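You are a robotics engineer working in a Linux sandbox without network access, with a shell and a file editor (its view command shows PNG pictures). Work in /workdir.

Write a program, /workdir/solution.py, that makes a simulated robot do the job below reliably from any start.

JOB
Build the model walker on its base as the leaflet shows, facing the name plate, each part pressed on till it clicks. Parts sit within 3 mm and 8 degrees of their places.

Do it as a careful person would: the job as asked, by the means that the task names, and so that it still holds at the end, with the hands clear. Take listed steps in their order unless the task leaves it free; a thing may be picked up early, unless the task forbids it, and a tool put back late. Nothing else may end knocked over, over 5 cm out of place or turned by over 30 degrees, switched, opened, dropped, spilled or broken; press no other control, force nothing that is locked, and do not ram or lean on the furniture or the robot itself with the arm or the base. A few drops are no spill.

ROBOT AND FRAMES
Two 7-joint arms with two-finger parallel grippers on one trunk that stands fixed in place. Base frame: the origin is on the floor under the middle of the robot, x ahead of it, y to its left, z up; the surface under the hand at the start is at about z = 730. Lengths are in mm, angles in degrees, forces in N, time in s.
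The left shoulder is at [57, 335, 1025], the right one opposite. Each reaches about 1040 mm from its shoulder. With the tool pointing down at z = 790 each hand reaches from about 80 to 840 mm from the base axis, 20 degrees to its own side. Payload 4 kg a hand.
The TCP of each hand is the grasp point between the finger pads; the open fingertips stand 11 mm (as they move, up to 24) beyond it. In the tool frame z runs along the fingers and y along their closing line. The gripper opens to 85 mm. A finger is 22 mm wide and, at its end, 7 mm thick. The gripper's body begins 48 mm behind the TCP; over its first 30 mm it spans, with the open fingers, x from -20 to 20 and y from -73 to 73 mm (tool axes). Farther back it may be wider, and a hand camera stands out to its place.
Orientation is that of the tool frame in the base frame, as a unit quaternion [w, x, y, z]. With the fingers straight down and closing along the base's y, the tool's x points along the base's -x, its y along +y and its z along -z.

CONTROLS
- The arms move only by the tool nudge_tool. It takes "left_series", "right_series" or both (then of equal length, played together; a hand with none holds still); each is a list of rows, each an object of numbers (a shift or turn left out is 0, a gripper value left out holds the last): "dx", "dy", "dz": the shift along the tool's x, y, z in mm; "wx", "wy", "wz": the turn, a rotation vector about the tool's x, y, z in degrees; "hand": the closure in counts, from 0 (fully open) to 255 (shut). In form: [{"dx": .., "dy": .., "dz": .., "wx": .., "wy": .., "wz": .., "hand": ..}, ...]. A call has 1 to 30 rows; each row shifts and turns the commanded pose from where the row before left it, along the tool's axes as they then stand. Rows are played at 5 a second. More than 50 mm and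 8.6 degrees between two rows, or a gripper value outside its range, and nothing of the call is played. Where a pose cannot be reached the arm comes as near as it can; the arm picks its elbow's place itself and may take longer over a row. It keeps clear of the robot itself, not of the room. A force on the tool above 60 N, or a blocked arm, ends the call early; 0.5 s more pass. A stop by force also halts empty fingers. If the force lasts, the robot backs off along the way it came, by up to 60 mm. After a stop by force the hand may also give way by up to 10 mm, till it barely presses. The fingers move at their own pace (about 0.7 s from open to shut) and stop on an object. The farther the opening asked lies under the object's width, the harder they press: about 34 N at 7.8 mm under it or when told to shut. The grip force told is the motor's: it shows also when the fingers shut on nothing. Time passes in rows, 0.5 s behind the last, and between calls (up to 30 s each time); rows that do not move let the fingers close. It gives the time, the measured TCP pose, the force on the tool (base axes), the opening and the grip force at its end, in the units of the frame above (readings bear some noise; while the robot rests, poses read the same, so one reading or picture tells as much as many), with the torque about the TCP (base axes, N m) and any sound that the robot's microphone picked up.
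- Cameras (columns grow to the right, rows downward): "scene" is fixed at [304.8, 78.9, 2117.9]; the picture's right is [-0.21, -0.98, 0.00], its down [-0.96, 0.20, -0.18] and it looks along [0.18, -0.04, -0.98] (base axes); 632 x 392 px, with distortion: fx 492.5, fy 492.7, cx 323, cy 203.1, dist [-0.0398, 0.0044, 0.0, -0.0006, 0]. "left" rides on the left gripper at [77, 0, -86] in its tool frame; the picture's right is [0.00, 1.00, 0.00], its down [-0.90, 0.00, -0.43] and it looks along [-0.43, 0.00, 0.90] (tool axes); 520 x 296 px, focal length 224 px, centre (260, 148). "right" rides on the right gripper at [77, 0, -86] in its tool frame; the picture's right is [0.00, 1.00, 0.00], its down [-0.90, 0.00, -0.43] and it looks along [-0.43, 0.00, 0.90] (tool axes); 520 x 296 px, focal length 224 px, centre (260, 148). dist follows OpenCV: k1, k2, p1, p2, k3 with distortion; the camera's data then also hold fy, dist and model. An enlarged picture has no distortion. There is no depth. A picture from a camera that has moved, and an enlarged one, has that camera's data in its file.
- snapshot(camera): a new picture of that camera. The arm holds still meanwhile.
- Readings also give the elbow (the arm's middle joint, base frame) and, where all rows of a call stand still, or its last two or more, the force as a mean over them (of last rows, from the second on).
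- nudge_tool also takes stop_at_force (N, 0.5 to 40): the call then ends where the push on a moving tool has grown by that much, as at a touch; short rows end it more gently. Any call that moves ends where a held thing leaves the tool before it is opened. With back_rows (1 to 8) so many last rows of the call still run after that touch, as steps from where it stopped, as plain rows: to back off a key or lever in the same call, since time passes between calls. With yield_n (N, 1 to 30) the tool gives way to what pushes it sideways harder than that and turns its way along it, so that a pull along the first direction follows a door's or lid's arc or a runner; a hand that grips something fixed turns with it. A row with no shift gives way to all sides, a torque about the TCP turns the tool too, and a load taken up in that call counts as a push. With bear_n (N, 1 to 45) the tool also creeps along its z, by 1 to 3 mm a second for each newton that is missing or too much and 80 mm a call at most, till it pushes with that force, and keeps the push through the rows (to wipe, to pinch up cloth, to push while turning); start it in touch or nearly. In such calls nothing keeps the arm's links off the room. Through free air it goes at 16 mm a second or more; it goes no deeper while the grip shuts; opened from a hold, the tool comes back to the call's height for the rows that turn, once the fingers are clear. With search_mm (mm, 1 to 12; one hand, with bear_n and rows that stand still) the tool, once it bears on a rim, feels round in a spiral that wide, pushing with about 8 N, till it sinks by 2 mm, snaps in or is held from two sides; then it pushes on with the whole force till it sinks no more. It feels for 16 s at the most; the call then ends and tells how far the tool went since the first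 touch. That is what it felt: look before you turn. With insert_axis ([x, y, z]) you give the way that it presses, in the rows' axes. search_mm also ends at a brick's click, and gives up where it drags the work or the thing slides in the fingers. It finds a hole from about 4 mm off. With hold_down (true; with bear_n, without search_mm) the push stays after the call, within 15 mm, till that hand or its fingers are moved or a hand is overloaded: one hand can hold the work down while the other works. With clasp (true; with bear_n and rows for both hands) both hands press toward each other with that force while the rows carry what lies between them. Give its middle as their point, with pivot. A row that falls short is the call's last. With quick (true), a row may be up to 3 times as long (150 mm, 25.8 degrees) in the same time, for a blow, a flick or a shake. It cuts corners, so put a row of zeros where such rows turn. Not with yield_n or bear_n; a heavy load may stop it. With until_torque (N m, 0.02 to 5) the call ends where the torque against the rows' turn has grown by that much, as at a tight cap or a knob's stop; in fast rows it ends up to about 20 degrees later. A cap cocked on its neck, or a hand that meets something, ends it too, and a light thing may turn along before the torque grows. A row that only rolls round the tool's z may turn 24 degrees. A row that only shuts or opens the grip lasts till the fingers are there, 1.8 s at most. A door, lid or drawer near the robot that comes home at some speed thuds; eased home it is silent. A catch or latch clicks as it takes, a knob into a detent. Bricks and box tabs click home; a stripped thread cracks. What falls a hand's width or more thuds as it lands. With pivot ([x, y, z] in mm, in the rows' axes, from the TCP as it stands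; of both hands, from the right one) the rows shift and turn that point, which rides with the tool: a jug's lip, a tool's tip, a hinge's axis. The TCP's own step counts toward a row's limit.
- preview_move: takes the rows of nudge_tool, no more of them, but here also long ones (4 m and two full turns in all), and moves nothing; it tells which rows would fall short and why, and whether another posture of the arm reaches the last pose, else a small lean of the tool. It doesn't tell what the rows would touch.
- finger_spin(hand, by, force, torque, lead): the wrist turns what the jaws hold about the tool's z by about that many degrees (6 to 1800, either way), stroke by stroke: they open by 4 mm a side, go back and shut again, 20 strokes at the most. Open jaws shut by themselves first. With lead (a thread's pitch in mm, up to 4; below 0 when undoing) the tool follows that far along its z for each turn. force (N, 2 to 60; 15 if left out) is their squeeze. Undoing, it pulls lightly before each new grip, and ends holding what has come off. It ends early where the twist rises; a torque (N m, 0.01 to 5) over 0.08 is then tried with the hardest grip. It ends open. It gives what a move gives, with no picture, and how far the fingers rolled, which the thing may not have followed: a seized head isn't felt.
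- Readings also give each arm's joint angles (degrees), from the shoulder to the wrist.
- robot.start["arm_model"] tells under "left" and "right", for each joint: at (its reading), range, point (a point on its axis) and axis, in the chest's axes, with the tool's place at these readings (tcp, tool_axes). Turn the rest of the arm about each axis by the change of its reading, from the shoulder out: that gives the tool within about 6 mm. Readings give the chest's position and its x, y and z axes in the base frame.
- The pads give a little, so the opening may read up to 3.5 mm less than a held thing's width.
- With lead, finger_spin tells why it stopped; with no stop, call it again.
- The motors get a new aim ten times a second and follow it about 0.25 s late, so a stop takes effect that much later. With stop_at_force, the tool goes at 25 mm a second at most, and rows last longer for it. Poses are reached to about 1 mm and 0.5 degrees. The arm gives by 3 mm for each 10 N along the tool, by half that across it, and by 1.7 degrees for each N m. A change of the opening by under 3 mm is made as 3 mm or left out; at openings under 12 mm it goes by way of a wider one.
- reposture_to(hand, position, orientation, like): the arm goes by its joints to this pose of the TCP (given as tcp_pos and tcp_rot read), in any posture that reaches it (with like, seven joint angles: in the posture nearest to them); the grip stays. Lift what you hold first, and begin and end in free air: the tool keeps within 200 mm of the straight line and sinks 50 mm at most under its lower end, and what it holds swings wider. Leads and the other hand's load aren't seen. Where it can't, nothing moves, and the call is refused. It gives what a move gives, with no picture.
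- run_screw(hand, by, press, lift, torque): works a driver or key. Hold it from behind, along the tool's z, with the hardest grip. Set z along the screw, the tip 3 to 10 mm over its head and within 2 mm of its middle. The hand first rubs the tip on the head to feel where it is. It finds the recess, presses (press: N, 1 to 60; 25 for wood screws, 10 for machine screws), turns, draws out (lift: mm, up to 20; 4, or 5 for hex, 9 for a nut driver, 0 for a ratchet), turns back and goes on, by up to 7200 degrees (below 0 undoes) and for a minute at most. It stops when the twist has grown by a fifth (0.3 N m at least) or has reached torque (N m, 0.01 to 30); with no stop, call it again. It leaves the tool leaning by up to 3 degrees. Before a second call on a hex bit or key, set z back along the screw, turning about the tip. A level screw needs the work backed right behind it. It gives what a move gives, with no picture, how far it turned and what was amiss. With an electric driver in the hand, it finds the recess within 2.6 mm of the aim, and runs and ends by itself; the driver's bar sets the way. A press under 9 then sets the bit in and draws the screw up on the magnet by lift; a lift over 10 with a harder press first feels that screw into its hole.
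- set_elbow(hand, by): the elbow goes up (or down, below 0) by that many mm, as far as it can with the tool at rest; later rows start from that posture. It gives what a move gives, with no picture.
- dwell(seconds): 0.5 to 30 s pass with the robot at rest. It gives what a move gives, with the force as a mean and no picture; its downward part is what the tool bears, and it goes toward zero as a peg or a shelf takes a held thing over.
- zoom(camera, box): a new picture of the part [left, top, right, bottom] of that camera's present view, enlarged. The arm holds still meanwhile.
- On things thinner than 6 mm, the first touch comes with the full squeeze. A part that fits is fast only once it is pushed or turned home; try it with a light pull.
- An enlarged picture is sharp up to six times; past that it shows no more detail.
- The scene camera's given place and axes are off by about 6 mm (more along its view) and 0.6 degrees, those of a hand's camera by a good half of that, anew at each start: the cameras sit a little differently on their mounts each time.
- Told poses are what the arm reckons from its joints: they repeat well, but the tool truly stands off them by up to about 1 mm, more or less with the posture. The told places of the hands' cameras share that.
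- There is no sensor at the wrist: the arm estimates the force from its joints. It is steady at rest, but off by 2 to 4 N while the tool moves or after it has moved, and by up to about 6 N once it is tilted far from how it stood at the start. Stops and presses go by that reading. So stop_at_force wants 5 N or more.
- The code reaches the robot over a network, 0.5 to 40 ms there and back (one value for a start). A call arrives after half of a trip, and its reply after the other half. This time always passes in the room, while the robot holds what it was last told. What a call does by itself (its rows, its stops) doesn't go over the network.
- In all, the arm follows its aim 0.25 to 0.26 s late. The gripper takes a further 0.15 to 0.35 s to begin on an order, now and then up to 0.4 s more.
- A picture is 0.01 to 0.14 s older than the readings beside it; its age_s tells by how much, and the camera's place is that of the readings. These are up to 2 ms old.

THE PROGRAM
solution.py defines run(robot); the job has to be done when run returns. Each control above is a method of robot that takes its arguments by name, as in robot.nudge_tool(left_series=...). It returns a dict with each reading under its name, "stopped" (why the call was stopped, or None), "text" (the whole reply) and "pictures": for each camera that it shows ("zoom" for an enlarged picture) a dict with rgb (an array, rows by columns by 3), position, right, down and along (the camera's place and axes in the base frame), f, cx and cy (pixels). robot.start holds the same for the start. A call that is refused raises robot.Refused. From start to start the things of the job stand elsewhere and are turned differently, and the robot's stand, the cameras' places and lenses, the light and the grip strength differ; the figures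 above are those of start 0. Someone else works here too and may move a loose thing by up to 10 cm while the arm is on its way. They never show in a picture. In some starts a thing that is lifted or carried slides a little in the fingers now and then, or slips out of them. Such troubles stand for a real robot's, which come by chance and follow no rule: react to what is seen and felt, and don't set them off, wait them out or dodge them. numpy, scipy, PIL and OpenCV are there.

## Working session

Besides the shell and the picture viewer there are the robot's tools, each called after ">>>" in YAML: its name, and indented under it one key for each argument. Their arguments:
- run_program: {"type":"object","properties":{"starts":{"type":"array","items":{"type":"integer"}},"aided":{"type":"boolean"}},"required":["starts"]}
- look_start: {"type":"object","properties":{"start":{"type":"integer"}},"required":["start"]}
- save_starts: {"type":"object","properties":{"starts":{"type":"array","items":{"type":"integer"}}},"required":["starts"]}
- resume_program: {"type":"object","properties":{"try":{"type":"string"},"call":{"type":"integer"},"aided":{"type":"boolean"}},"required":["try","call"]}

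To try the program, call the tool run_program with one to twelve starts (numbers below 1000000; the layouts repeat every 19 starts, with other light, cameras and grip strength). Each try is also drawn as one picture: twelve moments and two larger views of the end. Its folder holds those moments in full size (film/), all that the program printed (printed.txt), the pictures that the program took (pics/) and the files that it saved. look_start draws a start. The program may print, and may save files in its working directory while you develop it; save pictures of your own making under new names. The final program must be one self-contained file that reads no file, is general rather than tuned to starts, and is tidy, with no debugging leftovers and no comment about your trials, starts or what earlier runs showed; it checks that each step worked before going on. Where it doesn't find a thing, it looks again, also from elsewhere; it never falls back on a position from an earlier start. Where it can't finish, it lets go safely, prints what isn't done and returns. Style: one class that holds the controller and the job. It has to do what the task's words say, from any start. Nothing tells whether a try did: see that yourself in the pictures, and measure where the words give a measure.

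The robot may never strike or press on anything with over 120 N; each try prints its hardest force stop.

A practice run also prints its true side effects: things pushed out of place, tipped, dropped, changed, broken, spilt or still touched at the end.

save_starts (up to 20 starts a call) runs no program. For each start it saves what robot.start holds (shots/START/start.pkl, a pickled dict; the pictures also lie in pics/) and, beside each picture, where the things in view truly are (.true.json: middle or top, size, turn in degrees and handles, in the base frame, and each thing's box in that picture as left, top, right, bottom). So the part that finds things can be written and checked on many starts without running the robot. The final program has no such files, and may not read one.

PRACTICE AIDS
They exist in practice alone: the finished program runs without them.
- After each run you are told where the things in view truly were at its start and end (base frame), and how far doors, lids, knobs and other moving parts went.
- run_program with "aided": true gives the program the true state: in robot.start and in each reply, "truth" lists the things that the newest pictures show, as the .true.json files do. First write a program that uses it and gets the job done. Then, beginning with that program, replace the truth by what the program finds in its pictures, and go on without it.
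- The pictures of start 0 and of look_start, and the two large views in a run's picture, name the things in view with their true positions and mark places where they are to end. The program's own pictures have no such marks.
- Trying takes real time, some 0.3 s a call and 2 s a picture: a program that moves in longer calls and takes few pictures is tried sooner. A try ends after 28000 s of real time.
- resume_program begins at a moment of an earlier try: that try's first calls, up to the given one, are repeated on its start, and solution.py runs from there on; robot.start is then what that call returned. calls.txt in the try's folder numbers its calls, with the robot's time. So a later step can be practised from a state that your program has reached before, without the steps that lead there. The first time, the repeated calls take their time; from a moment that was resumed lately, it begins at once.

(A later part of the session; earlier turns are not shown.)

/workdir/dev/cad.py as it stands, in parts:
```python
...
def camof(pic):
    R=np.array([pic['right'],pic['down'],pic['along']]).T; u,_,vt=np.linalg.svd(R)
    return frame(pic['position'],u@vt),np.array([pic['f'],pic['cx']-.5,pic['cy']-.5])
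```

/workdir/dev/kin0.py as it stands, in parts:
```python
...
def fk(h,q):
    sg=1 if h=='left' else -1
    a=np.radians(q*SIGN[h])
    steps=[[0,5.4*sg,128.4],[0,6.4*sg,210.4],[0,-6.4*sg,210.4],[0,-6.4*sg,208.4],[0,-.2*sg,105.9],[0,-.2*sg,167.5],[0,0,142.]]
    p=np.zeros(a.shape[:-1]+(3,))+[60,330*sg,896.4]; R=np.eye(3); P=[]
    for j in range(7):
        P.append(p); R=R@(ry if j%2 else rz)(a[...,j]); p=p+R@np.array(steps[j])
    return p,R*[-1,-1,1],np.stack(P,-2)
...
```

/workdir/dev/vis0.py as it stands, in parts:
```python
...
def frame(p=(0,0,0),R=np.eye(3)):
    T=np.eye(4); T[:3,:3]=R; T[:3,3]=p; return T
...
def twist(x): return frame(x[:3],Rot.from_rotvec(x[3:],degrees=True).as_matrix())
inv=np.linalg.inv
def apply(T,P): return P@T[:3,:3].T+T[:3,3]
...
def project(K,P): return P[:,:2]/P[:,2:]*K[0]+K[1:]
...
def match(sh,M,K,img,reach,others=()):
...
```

View /tmp/m.png

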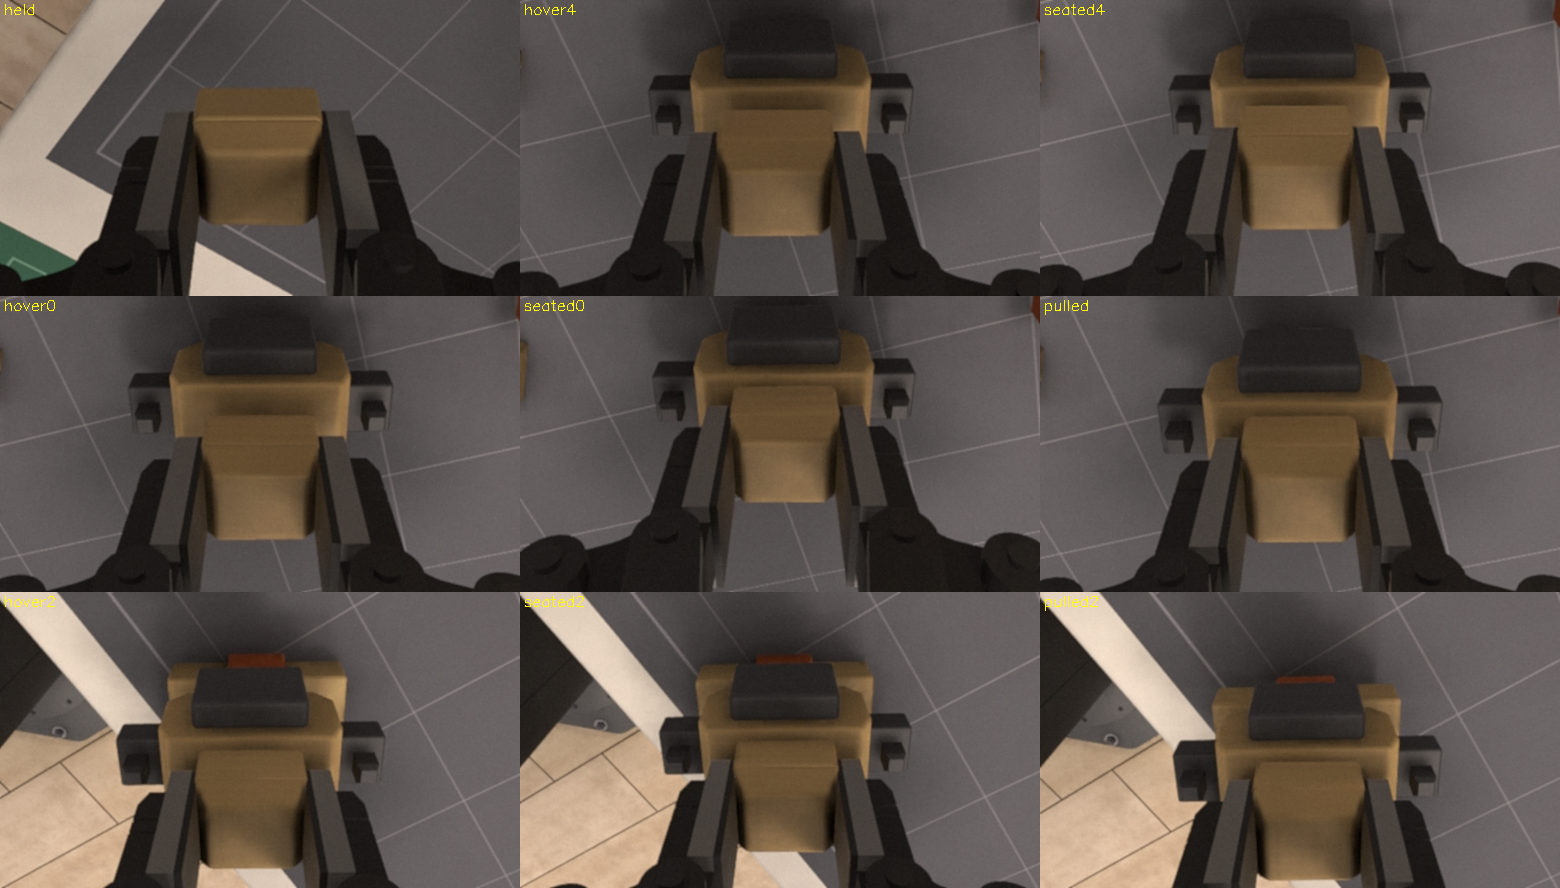

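```bash
cd /workdir/dev; cat > /tmp/t.py <<'E'
import sys; sys.path.insert(0,'/workdir/dev')
exec(open('lib0.py').read()); exec(open('kin0.py').read())
import re
np.set_printoptions(precision=1,suppress=True,linewidth=160)
def jac(h,q):
    p,R,_=fk(h,q); J=np.zeros((6,7))
    for j in range(7):
        e=np.zeros(7); e[j]=.01; p2,R2,_=fk(h,q+e); J[:3,j]=(p2-p)/np.radians(.01)/300; J[3:,j]=Rot.from_matrix(R2@R.T).as_rotvec()/np.radians(.01)
    return p,R,J
import glob
for f in ['../runs/009_start3/printed.txt','../runs/004_start0/printed.txt']:
  prev={}
  for l in open(f):
    m=re.match(r'go (\w+) .*?\] .*?\] [\d.]+ (\[.*?\])',l)
    if not m: continue
    h=m[1]; q1=np.array(eval(m[2]))
    if h in prev and abs(prev[h]-q1).max()>15:
        q=prev[h].copy(); p0,R0,_=fk(h,q); p1,R1,_=fk(h,q1); rv=Rot.from_matrix(R0.T@R1).as_rotvec()
        for t in np.linspace(0,1,30):
          for it in range(2):
            p,R,J=jac(h,q); e=np.r_[(p0+(p1-p0)*t-p)/300,Rot.from_matrix(R0@Rot.from_rotvec(rv*t).as_matrix()@R.T).as_rotvec()]
            q+=np.degrees(J.T@np.linalg.solve(J@J.T+1e-4*np.eye(6),e))
        print(h,q1,q-q1)
    prev[h]=q1
E
python3 /tmp/t.py | head -40
python3 - <<'E'
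import sys; sys.path.insert(0,'/workdir/dev')
from cad import *
T=[]
for n in ('g_90_120','g_90_190','g_0_120','g_0_0'):
    d=pickle.load(open(f'/workdir/runs/007_start3/{n}.pkl','rb')); C,K=camof(d['pic']); C=C@twist([0.4,-3.16,-2.66,-0.22,-0.05,0.3])
    q=d['read']['left_tcp_rot']; Tt=frame(d['read']['left_tcp_pos'],Rot.from_quat(q[1:]+q[:1]).as_matrix())
    u,v=np.meshgrid(np.arange(-110,110,.5),np.arange(-150,30,.5)); z=u*0
    P=np.stack([z,u,v] if '_90' in n else [u,z,v],-1).reshape(-1,3)
    uv=project(K,apply(inv(C)@Tt,P)).reshape(u.shape+(2,)).astype('f4')
    im=cv2.remap(d['pic']['rgb'][...,::-1],uv[...,0],uv[...,1],1); im=(255*(im/255.)**.5).astype('u1').copy()
    for a in range(-100,110,20): cv2.line(im,(2*(a+110),0),(2*(a+110),360),(0,200,0) if a else (0,0,255),1)
    for a in range(-140,30,20): cv2.line(im,(0,2*(a+150)),(440,2*(a+150)),(0,200,0) if a else (0,0,255),1)
    T.append(im); print(n,d['read']['left_finger_gap'])
cv2.imwrite('/tmp/m.png',np.hstack(T[:3]))
E
```

```text
right [ 21.9  44.3 -12.8  86.9  11.4  50.2  36.5] [ 0.1 -0.   0.2  0.  -0.2 -0.   0.1]
right [ 34.9  33.7  -7.9 101.8   6.4  44.5  11.7] [ 0.2 -0.   0.3  0.  -0.2 -0.   0.2]
right [ 22.2  65.6 -10.7  15.2   0.  117.4 151.8] [ -1.8   1.1 -17.6  -0.4  15.5   0.3  -2.8]
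right [ 17.   65.6 -11.2  32.7   0.9 104.1 156.5] [ 0.1 -0.   0.3  0.  -0.3 -0.   0.1]
right [ 40.8  74.1 -14.1  13.9  -3.2 109.  132.7] [ 0.1 -0.1  1.2  0.  -1.1  0.   0.2]
right [  39.2   81.  -119.7    1.6  102.8  115.8  134.2] [  -0.9   -1.   106.4   -1.5 -105.5    0.7    2.4]
right [ -1.9  65.8 -93.7  78.7  86.   94.  102.5] [  6.   16.6 -26.3   0.2  23.7  23.5   2.4]
right [ 25.7  72.4 -84.3  71.2  91.3  92.7  84.7] [-0.   0.1 -0.1 -0.   0.1  0.1 -0. ]
right [ 21.8  74.9 -83.5  53.5  92.9  88.9 105.3] [-0.   0.1 -0.2 -0.   0.2  0.1  0. ]
right [-12.1  72.7 -89.4  85.2  91.4  85.  106.1] [-0.  -0.2  0.3 -0.  -0.2 -0.2  0. ]
right [  8.6  75.7 -85.1  50.5  92.5  85.1 121.3] [-0.   0.2 -0.6 -0.   0.6  0.3  0. ]
right [  5.3  68.3 -89.5  93.8  87.8  91.2  81.1] [-0.  -0.5  0.7 -0.  -0.5 -0.7  0.1]
right [ -8.5  67.2 -93.8 111.6  86.4  89.7  76.2] [-0.  -0.1  0.1 -0.  -0.  -0.1  0. ]
right [ 33.4  68.5 -83.9  85.9  85.4  95.   62.8] [-0.   0.1 -0.1 -0.   0.1  0.1 -0. ]
right [  1.9  71.3 -86.7  82.4  90.4  87.   96. ] [-0.  0. -0. -0.  0.  0. -0.]
right [ -11.8   72.5 -103.8   78.4   79.    86.8  169.5] [ 0.   0.  -0.1  0.   0.1  0.1 -0. ]
right [  1.4  77.3 -95.8  84.1  87.   79.7 152.8] [-0.  -0.   0.1 -0.  -0.1 -0.1  0. ]
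right [   2.2   83.2 -103.1   61.6   91.4   85.4  175.5] [-0.7 -3.2  6.6 -0.  -6.1 -4.3  0.3]
right [ -15.8   83.9 -109.6   96.1   89.2   90.3  158.2] [ 0.   0.1 -0.1  0.   0.1  0.1 -0. ]
right [   6.8   79.5 -103.7  104.8   91.5   88.6  127.1] [ 0.   0.1 -0.1  0.   0.1  0.1 -0. ]
right [ -14.9   85.3 -107.4   78.8   90.    88.7  175.3] [ 0.  0. -0.  0.  0.  0. -0.]
right [ 40.4  80.3 -97.1  23.4  91.8 117.5 175.1] [-0.1 -0.3  1.5 -0.  -1.5 -0.4  0. ]
right [ 12.2  59.6 -71.   59.9  72.3  99.1  64.1] [ -0.7  12.1 -26.4  -0.   23.1  16.1  -2.4]
right [ 55.2  78.4 -60.6   2.7  79.5 105.4  77.1] [-0.3 -0.2 -0.6  0.9  0.4 -0.1 -0.6]
right [ 14.3  68.9 -65.4  49.3  76.8  92.4  71.9] [ 0.  -0.   0.1  0.  -0.1 -0.   0. ]
right [ 33.8  78.6 -60.1   4.7  79.1  97.6  94.9] [-0.1  0.  -1.2  0.2  1.2  0.  -0.1]
right [ 28.3  67.7 -69.4  54.3  75.7  99.6  53.1] [ 0.6 -1.5  4.1  0.  -3.5 -2.1  0.7]
right [ 12.9  62.4 -73.4  81.4  73.2  94.   41.9] [ 0. -0.  0.  0. -0. -0.  0.]
right [ 53.6  72.1 -66.2  36.9  74.  105.   44.9] [-0.1  0.2 -0.6 -0.   0.6  0.2 -0.1]
right [ 29.   72.2 -66.3  37.3  79.   98.1  68.8] [ 0.1 -0.2  0.9  0.  -0.8 -0.3  0.1]
right [ 13.7  63.6 -71.1  41.7  63.2 106.5  27.7] [-0.1  0.3 -0.9 -0.   0.8  0.3 -0.2]
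right [ 39.2  74.1 -62.3   1.5  68.5 112.2  41.6] [-0.2 -0.1 -1.8  0.6  1.6 -0.1 -0.4]
right [ 12.2  66.2 -69.9  54.6  62.3  97.9  18.1] [ 0.1 -0.3  0.9  0.  -0.8 -0.4  0.2]
right [ 56.   77.3 -64.9   1.5  68.4 111.   23.6] [-0.5 -0.3  1.8  1.3 -2.2 -0.3 -0.7]
right [  -3.7   73.7 -100.    50.2   63.9  100.4   66.3] [ 0.   0.1 -0.2  0.   0.2  0.1 -0.1]
right [ 18.8  80.6 -94.9  32.2  70.5  92.7  66.1] [-0.  -0.2  0.8 -0.  -0.8 -0.2  0.1]
right [ 28.7  80.4 -94.8   2.7  73.7  98.5  85.2] [-0.1 -0.   1.3  0.1 -1.3 -0.  -0. ]
right [ 12.4  80.3 -93.3   1.3  72.8 104.2 102. ] [-0.1  0.  -1.6  0.4  1.5 -0.1 -0.3]
right [ -1.7  79.6 -97.1  54.   67.2  93.   64.1] [-0. -0.  0. -0. -0. -0.  0.]
right [-16.9  81.  -99.2  71.4  65.9  92.1  61.7] [-0.  -0.1  0.2 -0.  -0.1 -0.1  0.1]
g_90_120 45.2
g_90_190 22.0Traceback (most recent call last):
  File "<stdin>", line 5, in <module>
FileNotFoundError: [Errno 2] No such file or directory: '/workdir/runs/007_start3/g_0_120.pkl'
```

View /tmp/m.png

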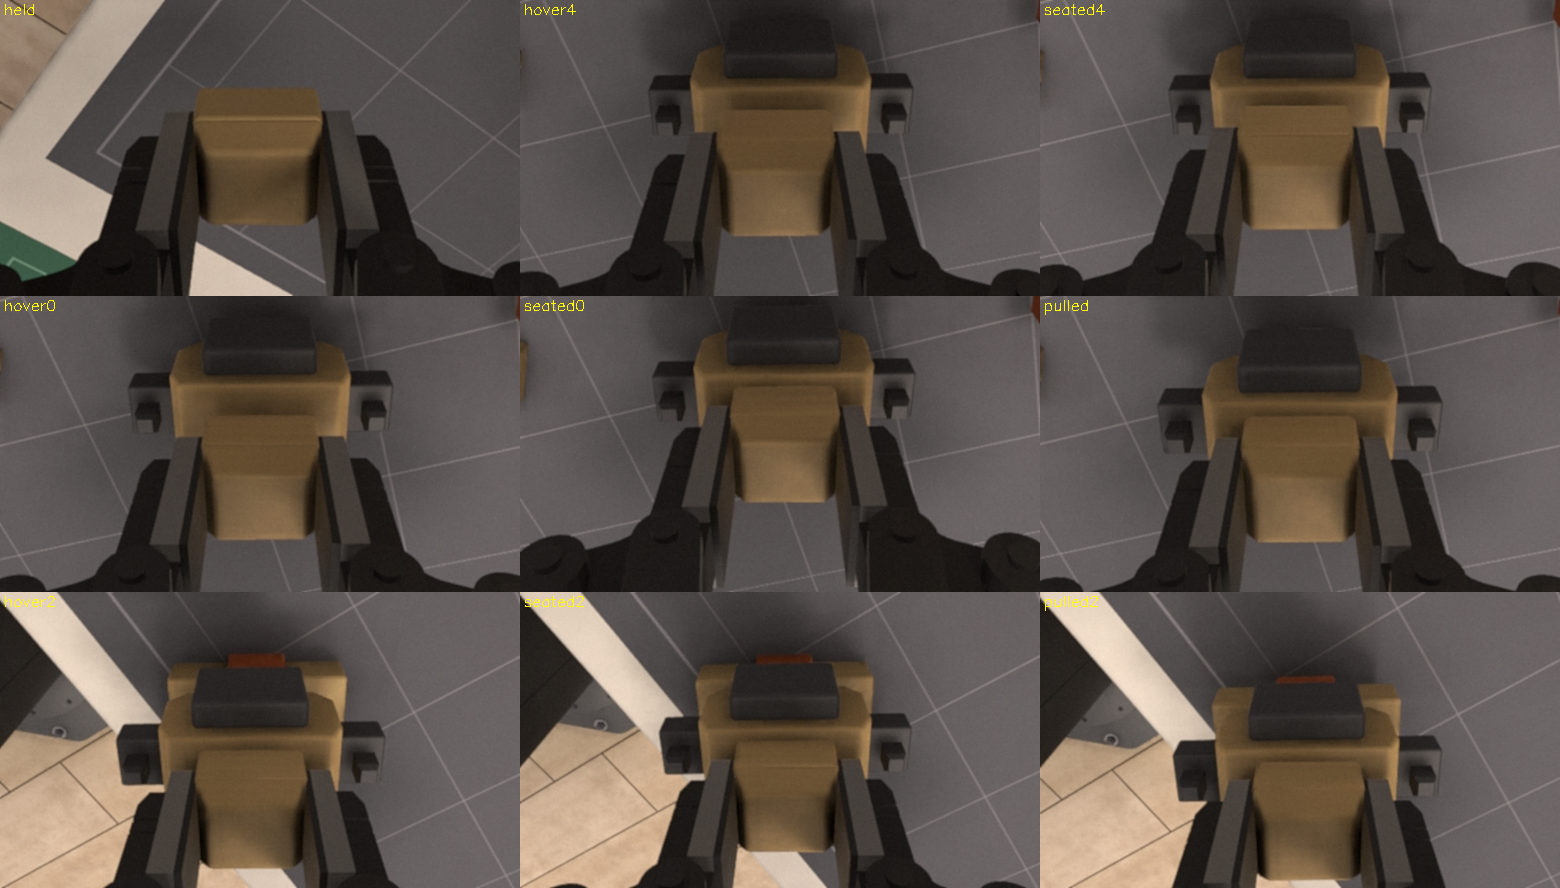

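```bash
cd /workdir/dev; python3 - <<'E'
import sys; sys.path.insert(0,'/workdir/dev')
from cad import *
T=[]
for n in ('g_90_0','g_90_120','g_90_190','g_0_255'):
    d=pickle.load(open(f'/workdir/runs/007_start3/{n}.pkl','rb')); C,K=camof(d['pic']); C=C@twist([0.4,-3.16,-2.66,-0.22,-0.05,0.3])
    q=d['read']['left_tcp_rot']; Tt=frame(d['read']['left_tcp_pos'],Rot.from_quat(q[1:]+q[:1]).as_matrix())
    u,v=np.meshgrid(np.arange(-110,110,.5),np.arange(-150,30,.5)); z=u*0
    P=np.stack([z,u,v] if '_90' in n else [u,z,v],-1).reshape(-1,3)
    uv=project(K,apply(inv(C)@Tt,P)).reshape(u.shape+(2,)).astype('f4')
    im=cv2.remap(d['pic']['rgb'][...,::-1],uv[...,0],uv[...,1],1); im=(255*(im/255.)**.5).astype('u1').copy()
    for a in range(-100,110,20): cv2.line(im,(2*(a+110),0),(2*(a+110),360),(0,200,0) if a else (0,0,255),1)
    for a in range(-140,30,20): cv2.line(im,(0,2*(a+150)),(440,2*(a+150)),(0,200,0) if a else (0,0,255),1)
    T.append(im); print(n,d['read']['left_finger_gap'])
cv2.imwrite('/tmp/m.png',np.vstack([np.hstack(T[:2]),np.hstack(T[2:])]))
E
```

```text
g_90_0 85.2
g_90_120 45.2
g_90_190 22.0
g_0_255 0.0
```

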